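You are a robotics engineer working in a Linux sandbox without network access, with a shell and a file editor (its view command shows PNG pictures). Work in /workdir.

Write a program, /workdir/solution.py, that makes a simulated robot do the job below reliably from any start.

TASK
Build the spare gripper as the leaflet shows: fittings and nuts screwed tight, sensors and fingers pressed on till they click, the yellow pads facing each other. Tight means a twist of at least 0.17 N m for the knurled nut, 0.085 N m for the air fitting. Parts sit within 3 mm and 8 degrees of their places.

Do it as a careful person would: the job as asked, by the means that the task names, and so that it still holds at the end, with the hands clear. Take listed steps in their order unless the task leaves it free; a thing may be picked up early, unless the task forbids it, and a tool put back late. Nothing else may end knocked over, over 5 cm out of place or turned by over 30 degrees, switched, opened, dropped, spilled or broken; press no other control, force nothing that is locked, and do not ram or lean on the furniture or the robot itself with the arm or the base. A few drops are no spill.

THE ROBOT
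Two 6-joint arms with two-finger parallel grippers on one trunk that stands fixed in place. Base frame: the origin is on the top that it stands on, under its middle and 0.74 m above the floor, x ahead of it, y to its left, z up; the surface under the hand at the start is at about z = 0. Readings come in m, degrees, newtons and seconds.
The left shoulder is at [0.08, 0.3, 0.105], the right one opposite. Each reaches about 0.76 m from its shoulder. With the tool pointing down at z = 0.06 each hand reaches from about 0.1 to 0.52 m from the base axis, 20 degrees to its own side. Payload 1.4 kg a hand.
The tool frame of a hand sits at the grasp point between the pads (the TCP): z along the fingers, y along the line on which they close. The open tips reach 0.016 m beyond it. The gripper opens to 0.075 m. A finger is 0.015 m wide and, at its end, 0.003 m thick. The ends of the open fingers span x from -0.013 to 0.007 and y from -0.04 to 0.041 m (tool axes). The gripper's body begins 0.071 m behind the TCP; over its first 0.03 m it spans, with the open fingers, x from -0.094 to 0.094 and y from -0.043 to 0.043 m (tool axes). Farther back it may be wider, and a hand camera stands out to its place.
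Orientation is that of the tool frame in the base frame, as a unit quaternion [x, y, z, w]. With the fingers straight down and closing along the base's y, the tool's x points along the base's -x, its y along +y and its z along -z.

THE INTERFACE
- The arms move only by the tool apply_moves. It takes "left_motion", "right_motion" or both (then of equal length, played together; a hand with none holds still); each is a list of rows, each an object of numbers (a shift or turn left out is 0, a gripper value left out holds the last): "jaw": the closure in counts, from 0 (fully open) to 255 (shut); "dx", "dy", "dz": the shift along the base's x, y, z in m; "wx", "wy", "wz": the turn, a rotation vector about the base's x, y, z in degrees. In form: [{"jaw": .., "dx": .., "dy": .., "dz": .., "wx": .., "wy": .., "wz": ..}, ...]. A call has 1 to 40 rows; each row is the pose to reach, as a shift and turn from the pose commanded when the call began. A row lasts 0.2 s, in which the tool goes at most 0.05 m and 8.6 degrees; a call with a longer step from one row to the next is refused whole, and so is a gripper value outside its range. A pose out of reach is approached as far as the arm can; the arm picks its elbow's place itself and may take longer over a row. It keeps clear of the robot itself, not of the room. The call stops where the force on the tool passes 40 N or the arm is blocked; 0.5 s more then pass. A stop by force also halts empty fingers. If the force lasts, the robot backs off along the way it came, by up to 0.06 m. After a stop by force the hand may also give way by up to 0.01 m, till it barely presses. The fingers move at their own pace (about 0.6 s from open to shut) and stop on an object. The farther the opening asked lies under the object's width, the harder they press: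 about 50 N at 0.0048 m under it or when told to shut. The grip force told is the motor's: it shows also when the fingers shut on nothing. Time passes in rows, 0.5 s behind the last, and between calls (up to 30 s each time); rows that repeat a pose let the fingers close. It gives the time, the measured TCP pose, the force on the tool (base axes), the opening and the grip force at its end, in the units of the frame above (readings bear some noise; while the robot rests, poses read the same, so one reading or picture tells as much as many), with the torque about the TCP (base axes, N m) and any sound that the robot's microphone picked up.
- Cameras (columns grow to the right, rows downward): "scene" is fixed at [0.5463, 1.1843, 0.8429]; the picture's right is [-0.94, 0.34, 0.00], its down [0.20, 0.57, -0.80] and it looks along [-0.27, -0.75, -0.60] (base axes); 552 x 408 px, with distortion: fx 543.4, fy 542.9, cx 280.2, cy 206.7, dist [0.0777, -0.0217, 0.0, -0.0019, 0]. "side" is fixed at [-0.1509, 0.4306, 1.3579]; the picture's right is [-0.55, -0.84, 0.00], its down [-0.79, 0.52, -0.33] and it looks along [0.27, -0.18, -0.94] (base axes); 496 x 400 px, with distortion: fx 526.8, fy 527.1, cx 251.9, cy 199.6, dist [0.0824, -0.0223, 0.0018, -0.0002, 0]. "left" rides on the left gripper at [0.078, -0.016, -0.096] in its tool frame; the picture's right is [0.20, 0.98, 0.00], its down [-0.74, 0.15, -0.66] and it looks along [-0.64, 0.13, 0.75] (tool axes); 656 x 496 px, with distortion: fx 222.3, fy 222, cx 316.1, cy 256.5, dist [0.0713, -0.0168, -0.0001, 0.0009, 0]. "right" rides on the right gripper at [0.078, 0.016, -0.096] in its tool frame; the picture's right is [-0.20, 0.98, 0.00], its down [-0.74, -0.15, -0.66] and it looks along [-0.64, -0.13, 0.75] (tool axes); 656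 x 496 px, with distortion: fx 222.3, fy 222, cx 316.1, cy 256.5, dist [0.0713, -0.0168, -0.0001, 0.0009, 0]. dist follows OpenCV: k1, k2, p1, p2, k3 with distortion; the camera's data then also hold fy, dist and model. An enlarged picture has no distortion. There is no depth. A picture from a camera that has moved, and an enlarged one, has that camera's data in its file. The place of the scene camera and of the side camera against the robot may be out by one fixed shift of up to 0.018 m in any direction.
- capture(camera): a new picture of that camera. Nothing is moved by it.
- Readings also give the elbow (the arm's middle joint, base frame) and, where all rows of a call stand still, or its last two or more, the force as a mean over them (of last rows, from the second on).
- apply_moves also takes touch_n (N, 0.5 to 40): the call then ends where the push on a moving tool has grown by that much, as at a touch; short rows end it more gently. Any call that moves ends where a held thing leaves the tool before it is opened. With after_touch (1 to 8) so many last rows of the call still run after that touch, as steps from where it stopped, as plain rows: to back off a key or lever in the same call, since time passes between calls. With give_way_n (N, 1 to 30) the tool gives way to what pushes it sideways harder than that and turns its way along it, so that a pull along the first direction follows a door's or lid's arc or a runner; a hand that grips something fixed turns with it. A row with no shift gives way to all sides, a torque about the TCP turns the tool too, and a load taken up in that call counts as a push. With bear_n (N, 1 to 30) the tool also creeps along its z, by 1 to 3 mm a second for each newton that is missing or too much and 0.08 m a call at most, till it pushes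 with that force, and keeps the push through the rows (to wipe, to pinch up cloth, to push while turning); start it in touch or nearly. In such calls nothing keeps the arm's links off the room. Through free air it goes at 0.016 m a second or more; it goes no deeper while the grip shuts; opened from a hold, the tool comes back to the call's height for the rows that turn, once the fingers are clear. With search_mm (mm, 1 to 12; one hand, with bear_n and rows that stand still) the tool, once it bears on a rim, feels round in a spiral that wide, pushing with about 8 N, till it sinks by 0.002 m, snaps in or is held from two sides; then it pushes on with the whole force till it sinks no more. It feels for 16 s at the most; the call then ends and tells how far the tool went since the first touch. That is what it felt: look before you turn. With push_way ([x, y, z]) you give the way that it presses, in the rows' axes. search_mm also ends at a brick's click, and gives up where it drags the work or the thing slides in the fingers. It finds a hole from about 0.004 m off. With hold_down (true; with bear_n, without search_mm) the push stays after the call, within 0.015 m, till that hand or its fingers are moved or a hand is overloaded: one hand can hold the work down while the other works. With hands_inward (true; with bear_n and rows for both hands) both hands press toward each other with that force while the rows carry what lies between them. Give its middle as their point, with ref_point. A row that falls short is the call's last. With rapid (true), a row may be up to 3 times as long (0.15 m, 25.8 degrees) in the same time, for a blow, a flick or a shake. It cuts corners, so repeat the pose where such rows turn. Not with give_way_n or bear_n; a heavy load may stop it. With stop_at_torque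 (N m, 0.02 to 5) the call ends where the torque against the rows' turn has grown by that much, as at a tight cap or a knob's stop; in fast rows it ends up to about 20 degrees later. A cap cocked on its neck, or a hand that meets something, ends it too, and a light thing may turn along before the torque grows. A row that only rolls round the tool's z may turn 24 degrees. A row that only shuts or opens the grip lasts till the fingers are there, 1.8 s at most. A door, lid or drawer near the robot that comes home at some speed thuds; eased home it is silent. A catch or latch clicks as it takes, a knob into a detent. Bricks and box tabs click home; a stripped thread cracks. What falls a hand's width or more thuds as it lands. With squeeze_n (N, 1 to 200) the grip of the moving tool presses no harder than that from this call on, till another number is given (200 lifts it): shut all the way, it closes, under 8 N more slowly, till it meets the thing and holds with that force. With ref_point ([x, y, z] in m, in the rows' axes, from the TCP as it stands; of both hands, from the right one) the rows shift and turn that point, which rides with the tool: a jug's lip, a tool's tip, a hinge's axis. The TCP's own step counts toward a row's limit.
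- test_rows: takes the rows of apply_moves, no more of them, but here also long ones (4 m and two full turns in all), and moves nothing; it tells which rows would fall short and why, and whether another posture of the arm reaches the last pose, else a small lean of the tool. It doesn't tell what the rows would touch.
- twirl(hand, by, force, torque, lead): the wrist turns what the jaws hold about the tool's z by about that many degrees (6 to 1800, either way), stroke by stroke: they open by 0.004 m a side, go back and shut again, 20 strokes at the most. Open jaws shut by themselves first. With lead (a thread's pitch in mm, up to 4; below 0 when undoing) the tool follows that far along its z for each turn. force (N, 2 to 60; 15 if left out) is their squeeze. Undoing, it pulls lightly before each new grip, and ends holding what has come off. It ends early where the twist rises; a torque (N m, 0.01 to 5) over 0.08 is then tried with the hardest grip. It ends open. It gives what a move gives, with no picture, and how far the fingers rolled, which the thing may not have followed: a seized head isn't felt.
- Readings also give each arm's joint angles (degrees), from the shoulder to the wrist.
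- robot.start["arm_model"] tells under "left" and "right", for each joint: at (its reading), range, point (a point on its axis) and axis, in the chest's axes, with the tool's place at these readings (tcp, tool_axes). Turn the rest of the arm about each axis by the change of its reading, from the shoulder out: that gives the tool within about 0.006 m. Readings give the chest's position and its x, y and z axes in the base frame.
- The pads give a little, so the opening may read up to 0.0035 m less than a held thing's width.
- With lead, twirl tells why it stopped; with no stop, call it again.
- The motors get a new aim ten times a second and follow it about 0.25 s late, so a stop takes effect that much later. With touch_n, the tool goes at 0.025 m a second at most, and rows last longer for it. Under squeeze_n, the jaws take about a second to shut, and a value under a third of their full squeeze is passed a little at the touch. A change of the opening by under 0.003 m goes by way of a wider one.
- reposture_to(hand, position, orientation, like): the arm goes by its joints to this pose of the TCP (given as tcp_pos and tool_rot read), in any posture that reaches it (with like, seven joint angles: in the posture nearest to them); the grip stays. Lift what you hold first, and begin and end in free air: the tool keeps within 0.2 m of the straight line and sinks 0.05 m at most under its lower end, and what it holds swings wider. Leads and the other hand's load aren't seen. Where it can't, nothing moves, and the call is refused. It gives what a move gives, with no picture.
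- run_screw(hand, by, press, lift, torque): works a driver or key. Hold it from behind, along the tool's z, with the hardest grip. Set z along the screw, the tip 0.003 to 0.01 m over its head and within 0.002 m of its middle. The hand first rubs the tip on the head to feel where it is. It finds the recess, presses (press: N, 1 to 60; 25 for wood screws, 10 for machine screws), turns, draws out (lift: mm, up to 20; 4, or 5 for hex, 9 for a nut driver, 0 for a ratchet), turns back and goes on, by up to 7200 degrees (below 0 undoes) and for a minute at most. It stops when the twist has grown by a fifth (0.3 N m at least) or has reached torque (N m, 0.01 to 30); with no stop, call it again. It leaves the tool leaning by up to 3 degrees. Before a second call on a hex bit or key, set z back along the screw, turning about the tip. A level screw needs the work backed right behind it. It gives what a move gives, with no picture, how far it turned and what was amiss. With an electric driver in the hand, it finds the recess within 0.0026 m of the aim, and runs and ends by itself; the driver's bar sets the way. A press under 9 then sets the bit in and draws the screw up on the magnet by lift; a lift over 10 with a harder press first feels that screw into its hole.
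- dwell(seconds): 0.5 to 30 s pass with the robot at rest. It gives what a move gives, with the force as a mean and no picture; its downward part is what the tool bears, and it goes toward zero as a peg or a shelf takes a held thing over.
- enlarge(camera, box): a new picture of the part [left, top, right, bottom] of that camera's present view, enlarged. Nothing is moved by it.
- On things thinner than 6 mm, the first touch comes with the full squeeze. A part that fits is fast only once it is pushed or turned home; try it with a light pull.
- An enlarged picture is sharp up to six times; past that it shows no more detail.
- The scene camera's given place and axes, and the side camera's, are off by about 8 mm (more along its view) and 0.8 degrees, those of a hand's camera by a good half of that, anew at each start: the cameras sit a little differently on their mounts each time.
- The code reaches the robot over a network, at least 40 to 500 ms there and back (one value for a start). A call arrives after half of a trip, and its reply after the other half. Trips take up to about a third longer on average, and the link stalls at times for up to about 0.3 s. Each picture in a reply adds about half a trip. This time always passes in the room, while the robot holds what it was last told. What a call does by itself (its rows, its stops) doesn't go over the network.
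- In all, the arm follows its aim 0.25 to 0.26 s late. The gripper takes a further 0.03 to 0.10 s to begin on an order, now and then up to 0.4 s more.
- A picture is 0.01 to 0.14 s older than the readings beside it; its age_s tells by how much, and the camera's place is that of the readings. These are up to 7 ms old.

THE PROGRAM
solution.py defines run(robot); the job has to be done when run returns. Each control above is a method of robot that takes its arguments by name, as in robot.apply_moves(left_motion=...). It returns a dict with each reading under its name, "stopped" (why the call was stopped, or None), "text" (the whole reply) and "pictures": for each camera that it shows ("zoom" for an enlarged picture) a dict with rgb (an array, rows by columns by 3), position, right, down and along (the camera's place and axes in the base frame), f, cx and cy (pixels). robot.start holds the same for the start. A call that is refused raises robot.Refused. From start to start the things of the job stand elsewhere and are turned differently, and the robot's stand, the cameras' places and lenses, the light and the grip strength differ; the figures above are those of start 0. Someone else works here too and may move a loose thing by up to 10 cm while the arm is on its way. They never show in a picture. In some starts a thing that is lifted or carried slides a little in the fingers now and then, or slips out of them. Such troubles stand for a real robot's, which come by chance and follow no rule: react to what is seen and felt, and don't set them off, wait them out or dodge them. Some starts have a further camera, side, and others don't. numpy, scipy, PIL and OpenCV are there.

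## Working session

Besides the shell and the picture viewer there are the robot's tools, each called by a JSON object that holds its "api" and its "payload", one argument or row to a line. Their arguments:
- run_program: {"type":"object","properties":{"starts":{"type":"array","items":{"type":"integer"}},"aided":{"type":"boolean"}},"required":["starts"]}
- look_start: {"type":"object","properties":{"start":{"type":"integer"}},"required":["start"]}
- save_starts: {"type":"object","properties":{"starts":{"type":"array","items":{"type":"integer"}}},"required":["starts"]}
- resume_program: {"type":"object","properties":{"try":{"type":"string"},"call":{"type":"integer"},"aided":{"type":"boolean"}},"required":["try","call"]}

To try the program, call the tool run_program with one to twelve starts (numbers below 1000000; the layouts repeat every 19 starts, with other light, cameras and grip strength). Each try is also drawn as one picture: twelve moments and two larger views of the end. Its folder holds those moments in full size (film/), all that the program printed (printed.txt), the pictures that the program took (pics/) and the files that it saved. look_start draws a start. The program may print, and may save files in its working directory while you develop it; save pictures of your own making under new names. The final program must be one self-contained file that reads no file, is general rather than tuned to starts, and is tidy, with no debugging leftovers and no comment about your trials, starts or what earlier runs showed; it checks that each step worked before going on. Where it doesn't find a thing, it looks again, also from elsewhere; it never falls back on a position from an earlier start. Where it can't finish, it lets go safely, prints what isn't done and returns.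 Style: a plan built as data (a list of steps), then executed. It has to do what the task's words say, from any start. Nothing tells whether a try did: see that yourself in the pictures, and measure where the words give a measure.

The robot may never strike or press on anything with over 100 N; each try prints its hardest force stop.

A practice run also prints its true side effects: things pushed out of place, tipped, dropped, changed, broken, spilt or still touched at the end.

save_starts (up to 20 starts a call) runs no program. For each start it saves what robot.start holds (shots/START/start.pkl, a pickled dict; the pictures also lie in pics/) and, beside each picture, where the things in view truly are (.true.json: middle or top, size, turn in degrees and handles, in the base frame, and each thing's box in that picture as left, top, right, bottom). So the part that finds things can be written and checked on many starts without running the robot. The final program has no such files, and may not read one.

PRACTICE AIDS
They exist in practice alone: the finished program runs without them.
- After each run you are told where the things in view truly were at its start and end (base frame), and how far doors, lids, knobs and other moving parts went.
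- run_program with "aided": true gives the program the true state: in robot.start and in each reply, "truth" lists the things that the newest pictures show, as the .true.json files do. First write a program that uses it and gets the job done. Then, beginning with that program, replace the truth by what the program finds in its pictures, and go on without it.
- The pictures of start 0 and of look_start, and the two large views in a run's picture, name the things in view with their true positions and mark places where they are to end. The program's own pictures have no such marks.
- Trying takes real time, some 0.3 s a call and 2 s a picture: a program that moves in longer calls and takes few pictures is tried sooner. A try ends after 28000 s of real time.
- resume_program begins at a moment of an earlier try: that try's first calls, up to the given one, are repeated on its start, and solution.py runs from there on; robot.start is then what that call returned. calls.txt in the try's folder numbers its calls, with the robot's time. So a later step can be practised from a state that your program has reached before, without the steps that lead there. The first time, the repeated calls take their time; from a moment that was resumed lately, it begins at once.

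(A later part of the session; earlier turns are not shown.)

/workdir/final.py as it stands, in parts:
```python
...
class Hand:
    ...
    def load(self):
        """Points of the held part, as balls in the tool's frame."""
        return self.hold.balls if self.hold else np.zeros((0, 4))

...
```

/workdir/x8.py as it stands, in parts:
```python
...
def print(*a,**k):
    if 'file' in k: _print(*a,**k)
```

{"api": "run_program", "payload": {
  "starts": [360,361,362,363,364,365,366,367,368,369,370,371]
}}

```text
start 360: the program ran to its end; ended at 1458 s after 903 calls; force stops 1, the hardest at 40 N; side effects: none; picture: runs/047_start360/film.png
truly, at the start (base frame, m): gripper housing middle [0.367, 0.09, 0.03], turned -179.0 degrees; pinion middle [0.484, -0.121, 0.013], turned 1.0 degrees; gripper cover middle [0.467, 0.35, 0.016], turned -80.0 degrees; toothed jaw middle [0.365, 0.328, 0.018], turned 76.0 degrees; dowel pin middle [0.345, -0.201, 0.014], turned 32.0 degrees; toothed jaw middle [0.265, 0.346, 0.018], turned 170.0 degrees; dowel pin middle [0.519, -0.074, 0.014], turned -158.0 degrees; gripper finger middle [0.208, 0.203, 0.034], turned -88.0 degrees; knurled nut middle [0.352, -0.316, 0.009], turned 180.0 degrees; air fitting middle [0.319, -0.246, 0.018], turned 85.0 degrees; jaw sensor middle [0.306, -0.105, 0.024], turned -134.0 degrees; gripper finger middle [0.203, 0.453, 0.034], turned -83.0 degrees; knurled nut middle [0.367, -0.042, 0.009], turned -92.0 degrees; air fitting middle [0.32, -0.16, 0.018], turned 27.0 degrees; jaw sensor middle [0.142, 0.042, 0.024], turned -46.0 degrees; cover rest middle [0.467, 0.35, 0.006], turned -80.0 degrees
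truly, at the end (base frame, m): gripper housing middle [0.368, 0.091, 0.03], turned 177.0 degrees; pinion middle [0.368, 0.088, 0.039], turned -30.0 degrees; gripper cover middle [0.368, 0.087, 0.042], turned -3.0 degrees; toothed jaw middle [0.357, 0.071, 0.044], turned -3.0 degrees; dowel pin middle [0.438, 0.066, 0.04], turned 74.0 degrees; toothed jaw middle [0.379, 0.105, 0.044], turned 177.0 degrees; dowel pin middle [0.298, 0.11, 0.04], turned -131.0 degrees; gripper finger middle [0.333, 0.082, 0.082], turned -3.0 degrees; knurled nut middle [0.44, 0.098, 0.055], turned -73.0 degrees; air fitting middle [0.346, 0.143, 0.048], turned 150.0 degrees; jaw sensor middle [0.34, 0.038, 0.044], turned 146.0 degrees; gripper finger middle [0.403, 0.094, 0.082], turned 178.0 degrees; knurled nut middle [0.296, 0.078, 0.055], turned -133.0 degrees; air fitting middle [0.396, 0.141, 0.048], turned 104.0 degrees; jaw sensor middle [0.39, 0.035, 0.044], turned -34.0 degrees; pin holder middle [0.403, -0.17, 0.013], turned -90.0 degrees
The gripper is built.

start 361: the program ran to its end; ended at 1162 s after 852 calls; force stops 0; side effects: none; picture: runs/047_start361/film.png
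truly, at the start (base frame, m): gripper housing middle [0.363, 0.182, 0.03], turned -91.0 degrees; pinion middle [0.295, 0.058, 0.013], turned 160.0 degrees; gripper cover middle [0.439, 0.409, 0.016], turned -98.0 degrees; toothed jaw middle [0.187, 0.452, 0.018], turned -20.0 degrees; dowel pin middle [0.23, -0.189, 0.014], turned 55.0 degrees; toothed jaw middle [0.483, 0.263, 0.018], turned -89.0 degrees; dowel pin middle [0.2, -0.091, 0.014], turned 20.0 degrees; gripper finger middle [0.429, 0.571, 0.034], turned -34.0 degrees; knurled nut middle [0.298, -0.066, 0.009], turned 117.0 degrees; air fitting middle [0.251, 0.104, 0.018], turned -146.0 degrees; jaw sensor middle [0.501, 0.181, 0.024], turned 33.0 degrees; gripper finger middle [0.34, 0.368, 0.034], turned 63.0 degrees; knurled nut middle [0.226, 0.21, 0.009], turned 99.0 degrees; air fitting middle [0.526, -0.066, 0.018], turned 160.0 degrees; jaw sensor middle [0.386, 0.047, 0.024], turned 122.0 degrees; cover rest middle [0.439, 0.409, 0.006], turned -98.0 degrees
truly, at the end (base frame, m): gripper housing middle [0.363, 0.183, 0.03], turned -92.0 degrees; pinion middle [0.365, 0.183, 0.039], turned 112.0 degrees; gripper cover middle [0.366, 0.184, 0.042], turned 88.0 degrees; toothed jaw middle [0.348, 0.194, 0.044], turned -92.0 degrees; toothed jaw middle [0.383, 0.173, 0.044], turned 88.0 degrees; dowel pin middle [0.345, 0.112, 0.04], turned 48.0 degrees; gripper finger middle [0.373, 0.148, 0.082], turned 88.0 degrees; knurled nut middle [0.377, 0.111, 0.055], turned 149.0 degrees; air fitting middle [0.311, 0.159, 0.048], turned -134.0 degrees; jaw sensor middle [0.418, 0.206, 0.044], turned 106.0 degrees; gripper finger middle [0.358, 0.218, 0.082], turned -92.0 degrees; knurled nut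 middle [0.353, 0.254, 0.055], turned -166.0 degrees; air fitting middle [0.312, 0.209, 0.048], turned -73.0 degrees; jaw sensor middle [0.417, 0.156, 0.044], turned 151.0 degrees; cover rest middle [0.439, 0.409, 0.006], turned -98.0 degrees; pin holder middle [0.403, -0.07, 0.013], turned -90.0 degrees
second toothed jaw: the rack has left the fingers
The gripper is built.

start 362: the program ran to its end; ended at 1318 s after 1165 calls; force stops 0; side effects: none; picture: runs/047_start362/film.png
truly, at the start (base frame, m): gripper housing middle [0.39, 0.03, 0.03], turned -179.0 degrees; pinion middle [0.513, -0.206, 0.013], turned 94.0 degrees; gripper cover middle [0.483, 0.229, 0.016], turned -82.0 degrees; toothed jaw middle [0.436, 0.379, 0.018], turned -129.0 degrees; dowel pin middle [0.478, -0.073, 0.014], turned -164.0 degrees; toothed jaw middle [0.3, 0.21, 0.018], turned -108.0 degrees; dowel pin middle [0.315, -0.268, 0.014], turned -79.0 degrees; gripper finger middle [0.203, 0.01, 0.034], turned 5.0 degrees; knurled nut middle [0.324, -0.379, 0.009], turned -79.0 degrees; air fitting middle [0.277, -0.325, 0.018], turned -46.0 degrees; jaw sensor middle [0.401, -0.073, 0.024], turned 116.0 degrees; gripper finger middle [0.231, 0.224, 0.034], turned -139.0 degrees; knurled nut middle [0.261, -0.086, 0.009], turned 161.0 degrees; air fitting middle [0.243, -0.238, 0.018], turned 84.0 degrees; jaw sensor middle [0.382, -0.156, 0.024], turned -24.0 degrees; pin holder middle [0.403, -0.27, 0.013], turned -90.0 degrees
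truly, at the end (base frame, m): gripper housing middle [0.41, 0.023, 0.03], turned 166.0 degrees; pinion middle [0.409, 0.021, 0.039], turned 5.0 degrees; gripper cover middle [0.409, 0.021, 0.042], turned -14.0 degrees; toothed jaw middle [0.394, 0.007, 0.044], turned -14.0 degrees; dowel pin middle [0.474, -0.014, 0.04], turned -13.0 degrees; toothed jaw middle [0.423, 0.036, 0.044], turned 166.0 degrees; dowel pin middle [0.345, 0.056, 0.04], turned 42.0 degrees; gripper finger middle [0.373, 0.022, 0.082], turned -15.0 degrees; knurled nut middle [0.482, 0.017, 0.055], turned 38.0 degrees; air fitting middle [0.399, 0.079, 0.048], turned 97.0 degrees; jaw sensor middle [0.421, -0.036, 0.044], turned -34.0 degrees; gripper finger middle [0.444, 0.02, 0.082], turned 165.0 degrees; knurled nut middle [0.337, 0.025, 0.055], turned -144.0 degrees; air fitting middle [0.447, 0.067, 0.048], turned -160.0 degrees; jaw sensor middle [0.373, -0.023, 0.044], turned 50.0 degrees; heat sink middle [0.283, 0.458, 0.027], turned -86.0 degrees
second knurled nut: the left hand doesn't get to its place
second knurled nut: the fingers don't get down to the second knurled nut
first finger: the first finger doesn't go in
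The gripper is built.

start 363: the program ran to its end; ended at 1162 s after 863 calls; force stops 0; side effects: none; picture: runs/047_start363/film.png
truly, at the start (base frame, m): gripper housing middle [0.276, 0.004, 0.03], turned 73.0 degrees; pinion middle [0.405, -0.069, 0.013], turned 113.0 degrees; gripper cover middle [0.405, 0.227, 0.016], turned -85.0 degrees; toothed jaw middle [0.197, 0.245, 0.018], turned 4.0 degrees; dowel pin middle [0.174, -0.221, 0.014], turned -32.0 degrees; toothed jaw middle [0.457, 0.39, 0.018], turned 141.0 degrees; dowel pin middle [0.363, -0.371, 0.014], turned 20.0 degrees; gripper finger middle [0.239, 0.156, 0.034], turned 162.0 degrees; knurled nut middle [0.307, -0.135, 0.009], turned 35.0 degrees; air fitting middle [0.304, -0.191, 0.018], turned 103.0 degrees; jaw sensor middle [0.263, -0.267, 0.024], turned -92.0 degrees; gripper finger middle [0.304, 0.294, 0.034], turned -160.0 degrees; knurled nut middle [0.587, -0.25, 0.009], turned -50.0 degrees; air fitting middle [0.195, -0.32, 0.018], turned 110.0 degrees; jaw sensor middle [0.311, -0.308, 0.024], turned -47.0 degrees; pin holder middle [0.4, -0.304, 0.013], turned -110.0 degrees
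truly, at the end (base frame, m): gripper housing middle [0.277, 0.007, 0.03], turned 68.0 degrees; pinion middle [0.274, 0.008, 0.039], turned 150.0 degrees; gripper cover middle [0.274, 0.008, 0.042], turned -113.0 degrees; toothed jaw middle [0.262, 0.024, 0.044], turned -112.0 degrees; dowel pin middle [0.318, 0.067, 0.04], turned -68.0 degrees; toothed jaw middle [0.287, -0.007, 0.044], turned 68.0 degrees; gripper finger middle [0.28, 0.043, 0.082], turned -112.0 degrees; knurled nut middle [0.288, 0.079, 0.055], turned -21.0 degrees; air fitting middle [0.334, 0.011, 0.048], turned 171.0 degrees; jaw sensor middle [0.217, 0.005, 0.044], turned -55.0 degrees; gripper finger middle [0.269, -0.026, 0.082], turned 67.0 degrees; knurled nut middle [0.26, -0.063, 0.055], turned 24.0 degrees; air fitting middle [0.315, -0.035, 0.048], turned -122.0 degrees; jaw sensor middle [0.236, 0.051, 0.044], turned -56.0 degrees; heat sink middle [0.283, 0.458, 0.027], turned -86.0 degrees; pin holder middle [0.4, -0.304, 0.013], turned -110.0 degrees
The gripper is built.

start 364: the program ran to its end; ended at 1423 s after 931 calls; force stops 0; side effects: none; picture: runs/047_start364/film.png
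truly, at the start (base frame, m): gripper housing middle [0.336, -0.096, 0.03], turned -95.0 degrees; pinion middle [0.397, 0.062, 0.013], turned 70.0 degrees; gripper cover middle [0.375, 0.179, 0.016], turned -109.0 degrees; toothed jaw middle [0.216, 0.017, 0.018], turned -67.0 degrees; dowel pin middle [0.475, -0.073, 0.014], turned -149.0 degrees; toothed jaw middle [0.462, 0.337, 0.018], turned 178.0 degrees; dowel pin middle [0.421, -0.395, 0.014], turned 22.0 degrees; gripper finger middle [0.091, 0.105, 0.034], turned -115.0 degrees; knurled nut middle [0.073, -0.125, 0.009], turned -49.0 degrees; air fitting middle [0.193, -0.081, 0.018], turned 42.0 degrees; jaw sensor middle [0.454, -0.157, 0.024], turned -93.0 degrees; gripper finger middle [0.211, 0.328, 0.034], turned 54.0 degrees; knurled nut middle [0.22, -0.181, 0.009], turned 113.0 degrees; air fitting middle [0.452, -0.198, 0.018], turned 162.0 degrees; jaw sensor middle [0.165, -0.158, 0.024], turned -130.0 degrees; pin holder middle [0.353, -0.27, 0.013], turned -90.0 degrees
truly, at the end (base frame, m): gripper housing middle [0.337, -0.096, 0.03], turned -96.0 degrees; pinion middle [0.339, -0.096, 0.039], turned 5.0 degrees; gripper cover middle [0.34, -0.097, 0.042], turned -96.0 degrees; toothed jaw middle [0.323, -0.085, 0.044], turned -96.0 degrees; dowel pin middle [0.364, -0.028, 0.04], turned 144.0 degrees; toothed jaw middle [0.355, -0.109, 0.044], turned 84.0 degrees; dowel pin middle [0.314, -0.165, 0.04], turned 46.0 degrees; gripper finger middle [0.335, -0.062, 0.082], turned -95.0 degrees; knurled nut middle [0.333, -0.024, 0.055], turned 57.0 degrees; air fitting middle [0.283, -0.116, 0.048], turned 44.0 degrees; jaw sensor middle [0.394, -0.077, 0.044], turned -24.0 degrees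; gripper finger middle [0.343, -0.132, 0.082], turned 84.0 degrees; knurled nut middle [0.346, -0.168, 0.055], turned 154.0 degrees; air fitting middle [0.288, -0.066, 0.048], turned -64.0 degrees; jaw sensor middle [0.388, -0.126, 0.044], turned -122.0 degrees; heat sink middle [0.233, 0.458, 0.027], turned -86.0 degrees
cover: the cover has left the fingers
cover: the cover isn't where it was
The gripper is built.

start 365: the program ran to its end; ended at 1188 s after 864 calls; force stops 0; side effects: none; picture: runs/047_start365/film.png
truly, at the start (base frame, m): gripper housing middle [0.294, -0.209, 0.03], turned 169.0 degrees; pinion middle [0.349, -0.095, 0.013], turned 176.0 degrees; gripper cover middle [0.33, 0.067, 0.016], turned -93.0 degrees; toothed jaw middle [0.19, -0.01, 0.018], turned -123.0 degrees; dowel pin middle [0.38, -0.325, 0.014], turned 123.0 degrees; toothed jaw middle [0.235, 0.182, 0.018], turned 32.0 degrees; dowel pin middle [0.251, -0.53, 0.014], turned 62.0 degrees; gripper finger middle [0.094, -0.064, 0.034], turned -51.0 degrees; knurled nut middle [0.387, -0.367, 0.009], turned -61.0 degrees; air fitting middle [0.169, -0.385, 0.018], turned 62.0 degrees; jaw sensor middle [0.105, -0.465, 0.024], turned -45.0 degrees; gripper finger middle [0.32, 0.194, 0.034], turned -127.0 degrees; knurled nut middle [0.151, -0.267, 0.009], turned -161.0 degrees; air fitting middle [0.144, -0.19, 0.018], turned -47.0 degrees; jaw sensor middle [0.217, -0.386, 0.024], turned -74.0 degrees; orange load plug middle [0.348, 0.309, 0.028], turned 0.0 degrees
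truly, at the end (base frame, m): gripper housing middle [0.294, -0.21, 0.03], turned 170.0 degrees; pinion middle [0.294, -0.213, 0.039], turned 135.0 degrees; gripper cover middle [0.295, -0.213, 0.042], turned 170.0 degrees; toothed jaw middle [0.306, -0.197, 0.044], turned 170.0 degrees; dowel pin middle [0.361, -0.242, 0.04], turned 174.0 degrees; toothed jaw middle [0.28, -0.228, 0.044], turned -10.0 degrees; dowel pin middle [0.227, -0.183, 0.04], turned 140.0 degrees; gripper finger middle [0.328, -0.21, 0.082], turned 171.0 degrees; knurled nut middle [0.221, -0.214, 0.055], turned 52.0 degrees; air fitting middle [0.278, -0.155, 0.048], turned -141.0 degrees; jaw sensor middle [0.26, -0.259, 0.044], turned 65.0 degrees; gripper finger middle [0.258, -0.214, 0.082], turned -10.0 degrees; knurled nut middle [0.366, -0.211, 0.055], turned 172.0 degrees; air fitting middle [0.328, -0.163, 0.048], turned -140.0 degrees; jaw sensor middle [0.31, -0.268, 0.044], turned -8.0 degrees; heat sink middle [0.183, 0.308, 0.027], turned -86.0 degrees
second toothed jaw: the rack isn't where it was
second knurled nut: there is no clear way for the right arm
The gripper is built.

start 366: the program ran to its end; ended at 1029 s after 537 calls; force stops 0; side effects: none; picture: runs/047_start366/film.png
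truly, at the start (base frame, m): gripper housing middle [0.381, 0.201, 0.03], turned 72.0 degrees; pinion middle [0.288, 0.37, 0.013], turned 158.0 degrees; gripper cover middle [0.457, 0.414, 0.016], turned -91.0 degrees; toothed jaw middle [0.212, 0.048, 0.018], turned 106.0 degrees; dowel pin middle [0.397, 0.018, 0.014], turned 152.0 degrees; toothed jaw middle [0.288, 0.445, 0.018], turned -133.0 degrees; dowel pin middle [0.489, -0.106, 0.014], turned 110.0 degrees; gripper finger middle [0.176, 0.326, 0.034], turned 69.0 degrees; knurled nut middle [0.342, -0.207, 0.009], turned 6.0 degrees; air fitting middle [0.26, -0.123, 0.018], turned -3.0 degrees; jaw sensor middle [0.453, 0.068, 0.024], turned 50.0 degrees; gripper finger middle [0.455, 0.551, 0.034], turned 121.0 degrees; knurled nut middle [0.336, 0.003, 0.009], turned 110.0 degrees; air fitting middle [0.3, -0.201, 0.018], turned -138.0 degrees; jaw sensor middle [0.323, -0.115, 0.024], turned -119.0 degrees; cover rest middle [0.457, 0.414, 0.006], turned -91.0 degrees
truly, at the end (base frame, m): gripper housing middle [0.382, 0.2, 0.03], turned 71.0 degrees; pinion middle [0.379, 0.2, 0.039], turned -148.0 degrees; gripper cover middle [0.457, 0.414, 0.016], turned -91.0 degrees; toothed jaw middle [0.366, 0.216, 0.044], turned -109.0 degrees; dowel pin middle [0.419, 0.262, 0.04], turned 119.0 degrees; toothed jaw middle [0.392, 0.185, 0.044], turned 71.0 degrees; dowel pin middle [0.486, -0.1, 0.014], turned 166.0 degrees; gripper finger middle [0.176, 0.326, 0.034], turned 69.0 degrees; knurled nut middle [0.342, -0.207, 0.009], turned 6.0 degrees; air fitting middle [0.439, 0.207, 0.048], turned -1.0 degrees; jaw sensor middle [0.453, 0.068, 0.024], turned 50.0 degrees; gripper finger middle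 [0.455, 0.551, 0.034], turned 121.0 degrees; knurled nut middle [0.336, 0.003, 0.009], turned 110.0 degrees; air fitting middle [0.422, 0.159, 0.048], turned -75.0 degrees; jaw sensor middle [0.323, -0.115, 0.024], turned -119.0 degrees; cover rest middle [0.457, 0.414, 0.006], turned -91.0 degrees
second dowel pin: the dowel isn't where it was
Giving up: the dowel can't be found.
Not done: second dowel pin, cover, first knurled nut, second knurled nut, first sensor, second sensor, first finger, second finger

start 367: the program ran to its end; ended at 1446 s after 884 calls; force stops 0; side effects: none; picture: runs/047_start367/film.png
truly, at the start (base frame, m): gripper housing middle [0.361, -0.192, 0.03], turned -102.0 degrees; pinion middle [0.163, -0.325, 0.013], turned -131.0 degrees; gripper cover middle [0.459, 0.065, 0.016], turned -98.0 degrees; toothed jaw middle [0.261, 0.024, 0.018], turned -87.0 degrees; dowel pin middle [0.448, -0.357, 0.014], turned 8.0 degrees; toothed jaw middle [0.248, 0.171, 0.018], turned -133.0 degrees; dowel pin middle [0.268, -0.331, 0.014], turned -38.0 degrees; gripper finger middle [0.059, -0.073, 0.034], turned 69.0 degrees; knurled nut middle [0.327, -0.381, 0.009], turned 153.0 degrees; air fitting middle [0.259, -0.408, 0.018], turned 170.0 degrees; jaw sensor middle [0.481, -0.411, 0.024], turned 3.0 degrees; gripper finger middle [0.172, -0.2, 0.034], turned -170.0 degrees; knurled nut middle [0.189, -0.455, 0.009], turned 101.0 degrees; air fitting middle [0.311, -0.522, 0.009], turned 111.0 degrees; jaw sensor middle [0.475, -0.231, 0.024], turned 174.0 degrees; yellow load plug middle [0.448, 0.297, 0.028], turned 0.0 degrees
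truly, at the end (base frame, m): gripper housing middle [0.362, -0.192, 0.03], turned -101.0 degrees; pinion middle [0.364, -0.193, 0.039], turned 26.0 degrees; gripper cover middle [0.365, -0.193, 0.042], turned -101.0 degrees; toothed jaw middle [0.349, -0.18, 0.044], turned -101.0 degrees; dowel pin middle [0.395, -0.127, 0.04], turned 87.0 degrees; toothed jaw middle [0.38, -0.206, 0.044], turned 79.0 degrees; dowel pin middle [0.333, -0.259, 0.04], turned -21.0 degrees; gripper finger middle [0.365, -0.228, 0.082], turned 80.0 degrees; knurled nut middle [0.364, -0.265, 0.055], turned -169.0 degrees; air fitting middle [0.306, -0.206, 0.048], turned -144.0 degrees; jaw sensor middle [0.42, -0.178, 0.044], turned -9.0 degrees; gripper finger middle [0.363, -0.158, 0.082], turned -101.0 degrees; knurled nut middle [0.364, -0.12, 0.055], turned -176.0 degrees; air fitting middle [0.316, -0.157, 0.048], turned -142.0 degrees; jaw sensor middle [0.41, -0.227, 0.044], turned 119.0 degrees; heat sink middle [0.283, 0.33, 0.027], turned -93.0 degrees
The gripper is built.

start 368: the program ran to its end; ended at 485 s after 286 calls; force stops 0; side effects: gr pinion is still touched; picture: runs/047_start368/film.png
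truly, at the start (base frame, m): gripper housing middle [0.303, 0.172, 0.03], turned 9.0 degrees; pinion middle [0.178, 0.269, 0.013], turned 168.0 degrees; gripper cover middle [0.374, 0.373, 0.016], turned -57.0 degrees; toothed jaw middle [0.335, 0.521, 0.018], turned 149.0 degrees; dowel pin middle [0.426, -0.043, 0.014], turned -70.0 degrees; toothed jaw middle [0.025, 0.444, 0.018], turned 54.0 degrees; dowel pin middle [0.194, 0.012, 0.014], turned -30.0 degrees; gripper finger middle [0.145, 0.414, 0.034], turned 139.0 degrees; knurled nut middle [0.157, 0.087, 0.009], turned 111.0 degrees; air fitting middle [0.475, -0.077, 0.018], turned 28.0 degrees; jaw sensor middle [0.368, -0.114, 0.024], turned 122.0 degrees; gripper finger middle [0.424, 0.555, 0.034], turned -133.0 degrees; knurled nut middle [0.259, 0.011, 0.009], turned -125.0 degrees; air fitting middle [0.14, -0.008, 0.018], turned 55.0 degrees; jaw sensor middle [0.207, -0.064, 0.024], turned 173.0 degrees; cover rest middle [0.374, 0.373, 0.006], turned -57.0 degrees
truly, at the end (base frame, m): gripper housing middle [0.302, 0.172, 0.03], turned 7.0 degrees; pinion middle [0.133, 0.363, 0.141], turned 165.0 degrees; gripper cover middle [0.374, 0.373, 0.016], turned -57.0 degrees; toothed jaw middle [0.335, 0.521, 0.018], turned 149.0 degrees; dowel pin middle [0.426, -0.043, 0.014], turned -70.0 degrees; toothed jaw middle [0.025, 0.444, 0.018], turned 54.0 degrees; dowel pin middle [0.194, 0.012, 0.014], turned -30.0 degrees; gripper finger middle [0.17, 0.437, 0.01], turned 134.0 degrees; knurled nut middle [0.157, 0.087, 0.009], turned 111.0 degrees; air fitting middle [0.284, 0.117, 0.048], turned 134.0 degrees; jaw sensor middle [0.368, -0.114, 0.024], turned 122.0 degrees; gripper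 finger middle [0.424, 0.555, 0.034], turned -133.0 degrees; knurled nut middle [0.259, 0.011, 0.009], turned -125.0 degrees; air fitting middle [0.334, 0.124, 0.048], turned 100.0 degrees; jaw sensor middle [0.207, -0.064, 0.024], turned 173.0 degrees; cover rest middle [0.374, 0.373, 0.006], turned -57.0 degrees
pinion: the pinion isn't where it was
pinion: there is no clear way for the left arm
pinion: the left hand doesn't get to its place
pinion: the left hand doesn't get to its place
pinion: the left hand doesn't get to its place
pinion: the left hand doesn't get to its place
pinion: the left hand doesn't get to its place
pinion: there is no place for the pinion
pinion: there is no place for the pinion
pinion: there is no place for the pinion
pinion: there is no place for the pinion
pinion: there is no place for the pinion
Giving up: the pinion went wrong too often.
Not done: pinion, first toothed jaw, second toothed jaw, first dowel pin, second dowel pin, cover, first knurled nut, second knurled nut, first sensor, second sensor, first finger, second finger

start 369: the program ran to its end; ended at 1361 s after 928 calls; force stops 0; side effects: none; picture: runs/047_start369/film.png
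truly, at the start (base frame, m): gripper housing middle [0.177, -0.008, 0.03], turned 19.0 degrees; pinion middle [0.018, 0.08, 0.013], turned 46.0 degrees; gripper cover middle [0.37, 0.163, 0.016], turned -88.0 degrees; toothed jaw middle [0.339, -0.072, 0.018], turned -26.0 degrees; dowel pin middle [0.36, -0.38, 0.014], turned 11.0 degrees; toothed jaw middle [0.225, 0.324, 0.018], turned 79.0 degrees; dowel pin middle [0.34, -0.449, 0.014], turned 164.0 degrees; gripper finger middle [0.386, 0.312, 0.034], turned 69.0 degrees; knurled nut middle [0.214, -0.384, 0.009], turned 1.0 degrees; air fitting middle [0.369, -0.184, 0.018], turned -14.0 degrees; jaw sensor middle [0.393, -0.243, 0.024], turned 12.0 degrees; gripper finger middle [0.207, 0.23, 0.034], turned 97.0 degrees; knurled nut middle [0.235, -0.455, 0.009], turned -41.0 degrees; air fitting middle [0.071, -0.127, 0.018], turned -128.0 degrees; jaw sensor middle [0.323, -0.139, 0.024], turned -165.0 degrees; pin holder middle [0.303, -0.32, 0.013], turned -90.0 degrees
truly, at the end (base frame, m): gripper housing middle [0.174, -0.007, 0.03], turned 15.0 degrees; pinion middle [0.174, -0.004, 0.039], turned -134.0 degrees; gripper cover middle [0.174, -0.004, 0.042], turned -165.0 degrees; toothed jaw middle [0.168, -0.024, 0.044], turned 15.0 degrees; dowel pin middle [0.1, -0.005, 0.04], turned 59.0 degrees; toothed jaw middle [0.179, 0.015, 0.044], turned -165.0 degrees; dowel pin middle [0.247, -0.004, 0.04], turned -121.0 degrees; gripper finger middle [0.141, -0.021, 0.082], turned 15.0 degrees; knurled nut middle [0.108, -0.036, 0.055], turned -174.0 degrees; air fitting middle [0.211, -0.05, 0.048], turned 6.0 degrees; jaw sensor middle [0.136, 0.04, 0.044], turned 12.0 degrees; gripper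 finger middle [0.205, 0.012, 0.082], turned -165.0 degrees; knurled nut middle [0.238, 0.027, 0.055], turned 37.0 degrees; air fitting middle [0.163, -0.063, 0.048], turned -56.0 degrees; jaw sensor middle [0.184, 0.052, 0.044], turned -179.0 degrees; heat sink middle [0.183, 0.408, 0.027], turned -86.0 degrees
pinion: there is no clear way for the right arm
pinion: there is no clear way for the left arm
The gripper is built.

start 370: the program ran to its end; ended at 1110 s after 899 calls; force stops 0; side effects: none; picture: runs/047_start370/film.png
truly, at the start (base frame, m): gripper housing middle [0.364, 0.103, 0.03], turned -93.0 degrees; pinion middle [0.369, -0.274, 0.013], turned 58.0 degrees; gripper cover middle [0.401, 0.362, 0.016], turned -95.0 degrees; toothed jaw middle [0.346, 0.511, 0.018], turned 176.0 degrees; dowel pin middle [0.497, -0.122, 0.014], turned -109.0 degrees; toothed jaw middle [0.412, -0.015, 0.018], turned -176.0 degrees; dowel pin middle [0.507, -0.268, 0.014], turned 34.0 degrees; gripper finger middle [0.227, 0.083, 0.034], turned 18.0 degrees; knurled nut middle [0.499, -0.184, 0.009], turned -147.0 degrees; air fitting middle [0.287, -0.194, 0.018], turned -111.0 degrees; jaw sensor middle [0.121, -0.167, 0.024], turned 65.0 degrees; gripper finger middle [0.247, 0.234, 0.034], turned 152.0 degrees; knurled nut middle [0.274, -0.044, 0.009], turned -62.0 degrees; air fitting middle [0.37, -0.323, 0.018], turned 24.0 degrees; jaw sensor middle [0.204, -0.126, 0.024], turned -143.0 degrees; cover rest middle [0.401, 0.362, 0.006], turned -95.0 degrees
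truly, at the end (base frame, m): gripper housing middle [0.359, 0.106, 0.03], turned -96.0 degrees; pinion middle [0.361, 0.106, 0.039], turned 144.0 degrees; gripper cover middle [0.361, 0.107, 0.042], turned 84.0 degrees; toothed jaw middle [0.345, 0.119, 0.044], turned -96.0 degrees; dowel pin middle [0.386, 0.175, 0.04], turned 7.0 degrees; toothed jaw middle [0.378, 0.095, 0.044], turned 84.0 degrees; dowel pin middle [0.336, 0.037, 0.04], turned 120.0 degrees; gripper finger middle [0.357, 0.142, 0.082], turned -96.0 degrees; knurled nut middle [0.355, 0.178, 0.055], turned 22.0 degrees; air fitting middle [0.305, 0.086, 0.048], turned -46.0 degrees; jaw sensor middle [0.416, 0.125, 0.044], turned -29.0 degrees; gripper finger middle [0.366, 0.072, 0.082], turned 84.0 degrees; knurled nut middle [0.368, 0.034, 0.055], turned 32.0 degrees; air fitting middle [0.31, 0.136, 0.048], turned 34.0 degrees; jaw sensor middle [0.411, 0.076, 0.044], turned -102.0 degrees; cover rest middle [0.401, 0.362, 0.006], turned -95.0 degrees
The gripper is built.

start 371: the program ran to its end; ended at 2030 s after 1543 calls; force stops 0; side effects: none; picture: runs/047_start371/film.png
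truly, at the start (base frame, m): gripper housing middle [0.25, 0.297, 0.03], turned -21.0 degrees; pinion middle [0.232, -0.171, 0.013], turned -14.0 degrees; gripper cover middle [0.428, 0.441, 0.016], turned -82.0 degrees; toothed jaw middle [0.325, 0.569, 0.018], turned -22.0 degrees; dowel pin middle [0.334, -0.089, 0.014], turned 171.0 degrees; toothed jaw middle [0.124, 0.45, 0.018], turned -20.0 degrees; dowel pin middle [0.344, -0.155, 0.014], turned 137.0 degrees; gripper finger middle [0.111, 0.565, 0.034], turned -169.0 degrees; knurled nut middle [0.206, -0.037, 0.009], turned -169.0 degrees; air fitting middle [0.182, 0.041, 0.018], turned 19.0 degrees; jaw sensor middle [0.477, -0.066, 0.024], turned 144.0 degrees; gripper finger middle [0.509, 0.436, 0.034], turned -19.0 degrees; knurled nut middle [0.306, 0.033, 0.009], turned -175.0 degrees; air fitting middle [0.259, -0.015, 0.018], turned -173.0 degrees; jaw sensor middle [0.205, -0.213, 0.024], turned 174.0 degrees; cover rest middle [0.428, 0.441, 0.006], turned -82.0 degrees
truly, at the end (base frame, m): gripper housing middle [0.246, 0.306, 0.03], turned -17.0 degrees; pinion middle [0.247, 0.309, 0.039], turned -168.0 degrees; gripper cover middle [0.246, 0.31, 0.042], turned 163.0 degrees; toothed jaw middle [0.26, 0.323, 0.044], turned 163.0 degrees; dowel pin middle [0.31, 0.271, 0.04], turned -42.0 degrees; toothed jaw middle [0.231, 0.295, 0.044], turned -16.0 degrees; dowel pin middle [0.184, 0.346, 0.04], turned 106.0 degrees; gripper finger middle [0.21, 0.311, 0.082], turned -17.0 degrees; knurled nut middle [0.175, 0.316, 0.055], turned -138.0 degrees; air fitting middle [0.208, 0.264, 0.048], turned 104.0 degrees; jaw sensor middle [0.238, 0.366, 0.044], turned -143.0 degrees;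 gripper finger middle [0.281, 0.307, 0.082], turned 163.0 degrees; knurled nut middle [0.319, 0.302, 0.055], turned -126.0 degrees; air fitting middle [0.256, 0.25, 0.048], turned -131.0 degrees; jaw sensor middle [0.286, 0.351, 0.044], turned 110.0 degrees; cover rest middle [0.428, 0.441, 0.006], turned -82.0 degrees
pinion: the pinion isn't where it was
pinion: the pinion isn't where it was
second knurled nut: there is no room to turn the second knurled nut
first sensor: the sensor isn't where it was
first sensor: the first sensor didn't click
The gripper is built.
```

```bash
cd /workdir; cat sheet.py; ls runs/047_start368/pics | wc -l; ls runs/047_start368/pics | grep png | tail -45 | tr '\n' ' '; echo; awk 'NR>=165' runs/047_start368/calls.txt | awk '{printf "%s:%s:%s ", $1,$2,substr($4,1,1)}'; echo; ls runs/047_start366/pics | grep png | tail -90 | tr '\n' ' '
```

```text
#!/usr/bin/env python3
import sys,glob,cv2,numpy as np
run,a,b,cols,w=sys.argv[1],*map(int,sys.argv[2:6])
fs=[f for f in sorted(glob.glob(f'runs/{run}/pics/*.png')) if a<=int(f.split('/')[-1].split('_')[0])<=b]
ims=[]
for f in fs:
    im=cv2.resize(cv2.imread(f),(w,w*3//4),interpolation=cv2.INTER_AREA); cv2.putText(im,f.split('/')[-1][:4],(3,14),0,0.5,(0,255,255),1); ims.append(im)
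while len(ims)%cols: ims.append(0*ims[0])
cv2.imwrite('v/a.png',np.vstack([np.hstack(ims[i:i+cols]) for i in range(0,len(ims),cols)]))
162
113_zoom.png 121_zoom.png 123_zoom.png 129_zoom.png 131_zoom.png 137_zoom.png 139_zoom.png 148_zoom.png 151_zoom.png 154_zoom.png 158_zoom.png 163_zoom.png 166_zoom.png 171_zoom.png 177_zoom.png 183_zoom.png 185_zoom.png 192_zoom.png 194_zoom.png 200_zoom.png 202_zoom.png 206_zoom.png 209_zoom.png 216_zoom.png 218_zoom.png 223_zoom.png 225_zoom.png 234_zoom.png 237_zoom.png 243_zoom.png 245_zoom.png 248_zoom.png 250_zoom.png 253_zoom.png 257_zoom.png 266_zoom.png 268_zoom.png 270_zoom.png 278_zoom.png 287_zoom.png 293_zoom.png 300_zoom.png 309_zoom.png 312_zoom.png 317_zoom.png 
165:291.1:a 166:291.4:e 167:292.6:a 168:293.8:a 169:299.0:a 170:300.5:a 171:300.8:e 172:304.4:a 173:304.7:e 174:306.1:a 175:311.3:a 176:312.5:a 177:312.8:e 178:316.4:a 179:316.7:e 180:317.9:a 181:318.9:a 182:319.9:a 183:321.1:a 184:326.7:a 185:327.9:a 186:328.1:e 187:331.8:a 188:332.2:e 189:333.6:a 190:339.2:a 191:340.5:a 192:340.8:e 193:344.4:a 194:344.7:e 195:345.9:a 196:347.1:a 197:350.5:a 198:351.5:a 199:352.7:a 200:353.9:a 201:355.1:a 202:355.4:e 203:360.4:a 204:363.3:a 205:363.6:e 206:365.0:a 207:366.2:a 208:369.2:a 209:374.1:a 210:374.3:e 211:377.2:a 212:377.5:e 213:383.1:a 214:384.9:a 215:385.2:e 216:388.4:a 217:388.6:e 218:395.7:a 219:396.0:e 220:399.6:a 221:401.0:a 222:406.6:a 223:406.9:e 224:409.4:a 225:410.4:a 226:411.4:a 227:412.4:a 228:413.6:a 229:414.8:a 230:418.0:a 231:418.3:e 232:420.8:a 233:421.1:e 234:423.2:a 235:423.5:e 236:424.8:a 237:425.8:a 238:426.7:a 239:427.7:a 240:428.9:a 241:430.1:a 242:432.4:a 243:432.7:e 244:434.1:a 245:435.1:a 246:436.1:a 247:437.2:a 248:438.3:a 249:439.7:a 250:441.9:a 251:442.3:e 252:443.8:a 253:444.8:a 254:445.8:a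 255:446.8:a 256:447.8:a 257:448.1:e 258:449.4:a 259:450.4:a 260:451.3:a 261:452.5:a 262:453.7:a 263:457.1:a 264:457.4:e 265:458.9:a 266:459.9:a 267:460.9:a 268:461.9:a 269:463.1:a 270:464.6:a 271:468.1:a 272:468.4:e 273:469.9:a 274:471.3:a 275:471.6:e 276:472.8:a 277:474.1:a 278:475.2:a 279:476.4:a 280:476.6:e 281:478.1:a 282:479.5:a 283:480.8:a 284:482.4:a 285:483.7:a 286:485.1:a 
323_zoom.png 327_zoom.png 333_zoom.png 336_zoom.png 342_zoom.png 353_zoom.png 358_zoom.png 366_zoom.png 369_zoom.png 371_zoom.png 374_zoom.png 379_zoom.png 381_zoom.png 389_zoom.png 393_zoom.png 402_zoom.png 406_zoom.png 412_zoom.png 423_zoom.png 425_zoom.png 428_zoom.png 431_zoom.png 433_zoom.png 435_zoom.png 439_zoom.png 441_zoom.png 443_zoom.png 445_zoom.png 447_zoom.png 450_zoom.png 452_zoom.png 455_zoom.png 457_zoom.png 459_zoom.png 461_zoom.png 463_zoom.png 465_zoom.png 468_zoom.png 471_zoom.png 473_zoom.png 475_zoom.png 477_zoom.png 480_zoom.png 482_zoom.png 484_zoom.png 486_zoom.png 488_zoom.png 490_zoom.png 493_zoom.png 495_zoom.png 497_zoom.png 499_zoom.png 502_zoom.png 505_zoom.png 507_zoom.png 509_zoom.png 511_zoom.png 513_zoom.png 516_zoom.png 518_zoom.png 520_zoom.png 522_zoom.png 524_zoom.png 527_zoom.png 529_zoom.png 531_zoom.png 533_zoom.png 535_zoom.png 537_zoom.png 540_zoom.png 543_zoom.png 545_zoom.png 547_zoom.png 549_zoom.png 551_zoom.png 553_zoom.png 556_zoom.png 558_zoom.png 560_zoom.png 562_zoom.png 564_zoom.png 566_zoom.png 569_zoom.png 571_zoom.png 574_zoom.png 577_zoom.png 580_zoom.png 583_zoom.png 585_zoom.png 588_zoom.png 
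```

View /workdir/runs/047_start368/film.png

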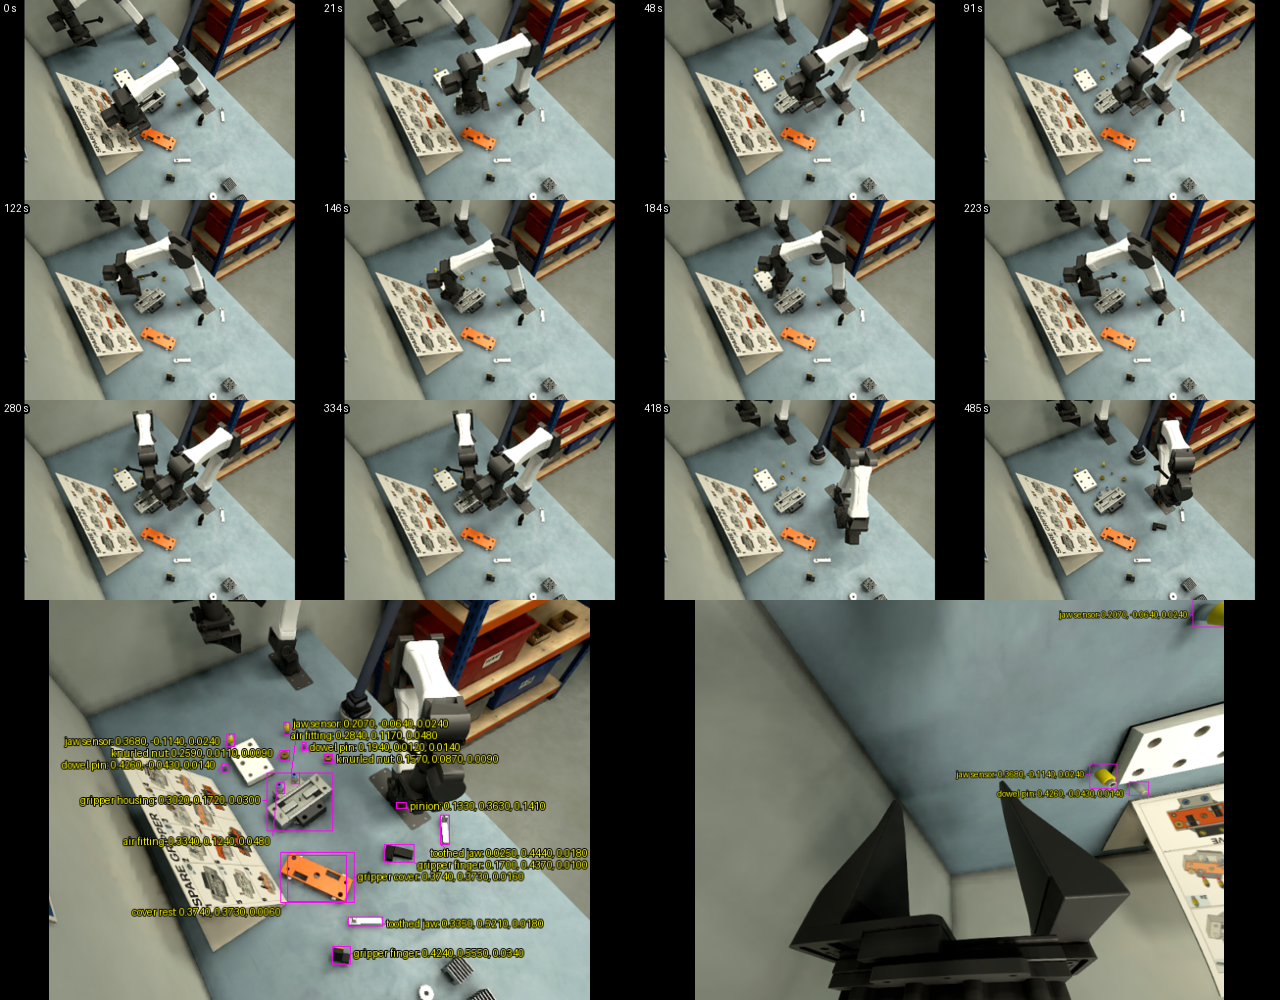

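```bash
cd /workdir; ./sheet.py 047_start368 234 320 6 250; cp v/a.png v/b.png; python - <<'E'
import json,glob,numpy as np
for run,a,b in (('047_start368',230,330),('047_start366',405,470)):
  for f in sorted(glob.glob(f'/workdir/runs/{run}/pics/*.json')):
    n=int(f.split('/')[-1].split('_')[0])
    if a<=n<=b:
        d=json.load(open(f)); R=np.array([d['right'],d['down'],d['along']]).T; p=np.array(d['position'])*1000
        k=1 if run.endswith('368') else -1
        C=np.array([[0.203*k,-0.7386,-0.6428],[0.9792,0.1536*k,0.1324*k],[0.001*k,-0.6563,0.7545]]); T=R@C.T
        print(n,(p-T@np.array([78,-16*k,-96])).round(),T[:,2].round(2),end=' | ')
  print()
E
./sheet.py 047_start366 423 468 6 250
```

```text
234 [281. 125. 111.] [ 0.08  0.22 -0.97] | 237 [175. 265.  79.] [ 0.04 -0.04 -1.  ] | 243 [161. 173. 249.] [ 0.12  0.42 -0.9 ] | 245 [ 85. 182. 161.] [ 0.07  0.58 -0.81] | 248 [203. 218. 131.] [ 0.04 -0.06 -1.  ] | 250 [251. 322. 146.] [ 0.29  0.07 -0.96] | 253 [ 51. 116. 132.] [-0.02 -0.21 -0.98] | 257 [166. 312. 113.] [-0.15 -0.41 -0.9 ] | 266 [125. 363.  71.] [-0.15 -0.52 -0.84] | 268 [120. 365.  74.] [-0.   -0.69 -0.72] | 270 [125. 364.  70.] [-0.16 -0.53 -0.83] | 278 [146. 400.  40.] [ 0.1  -0.53 -0.84] | 287 [124. 367.  77.] [ 0.05 -0.4  -0.92] | 293 [124. 369.  59.] [ 0.04 -0.39 -0.92] | 300 [118. 368.  75.] [ 0.31 -0.55 -0.77] | 309 [127. 368.  73.] [-0.12 -0.53 -0.84] | 312 [126. 371.  28.] [-0.09 -0.53 -0.84] | 317 [128. 370.  52.] [-0.09 -0.53 -0.84] | 
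406 [ 489. -102.   81.] [ 0.12  0.07 -0.99] | 412 [501. -98.  42.] [ 0.07  0.05 -1.  ] | 423 [ 433. -192.  160.] [ 0.29  0.05 -0.96] | 425 [ 450. -110.   99.] [ 0.11  0.12 -0.99] | 428 [ 330. -194.  148.] [ 0.38  0.17 -0.91] | 431 [384. -10. 121.] [ 0.24 -0.26 -0.94] | 433 [518.  17. 132.] [ 0.51 -0.24 -0.83] | 435 [450. -10. 101.] [ 0.16 -0.13 -0.98] | 439 [379.  28. 120.] [ 0.34  0.39 -0.86] | 441 [526. -94. 102.] [ 0.4   0.17 -0.9 ] | 443 [ 392. -250.  136.] [ 0.46  0.12 -0.88] | 445 [ 272. -265.  133.] [ 0.47  0.18 -0.86] | 447 [ 489. -136.  163.] [ 0.26  0.14 -0.96] | 450 [ 327. -138.  128.] [ 0.31 -0.45 -0.84] | 452 [284.  10. 115.] [ 0.37 -0.4  -0.84] | 455 [415.  10. 142.] [ 0.14 -0.12 -0.98] | 457 [470.  95. 161.] [ 0.19 -0.1  -0.98] | 459 [485.  68. 118.] [ 0.23 -0.13 -0.96] | 461 [497. 138. 136.] [ 0.42 -0.1  -0.9 ] | 463 [424.  69. 110.] [ 0.1  -0.06 -0.99] | 465 [502.  67. 100.] [ 0.41 -0.16 -0.9 ] | 468 [550. -88. 110.] [ 0.44  0.24 -0.87] | 
```

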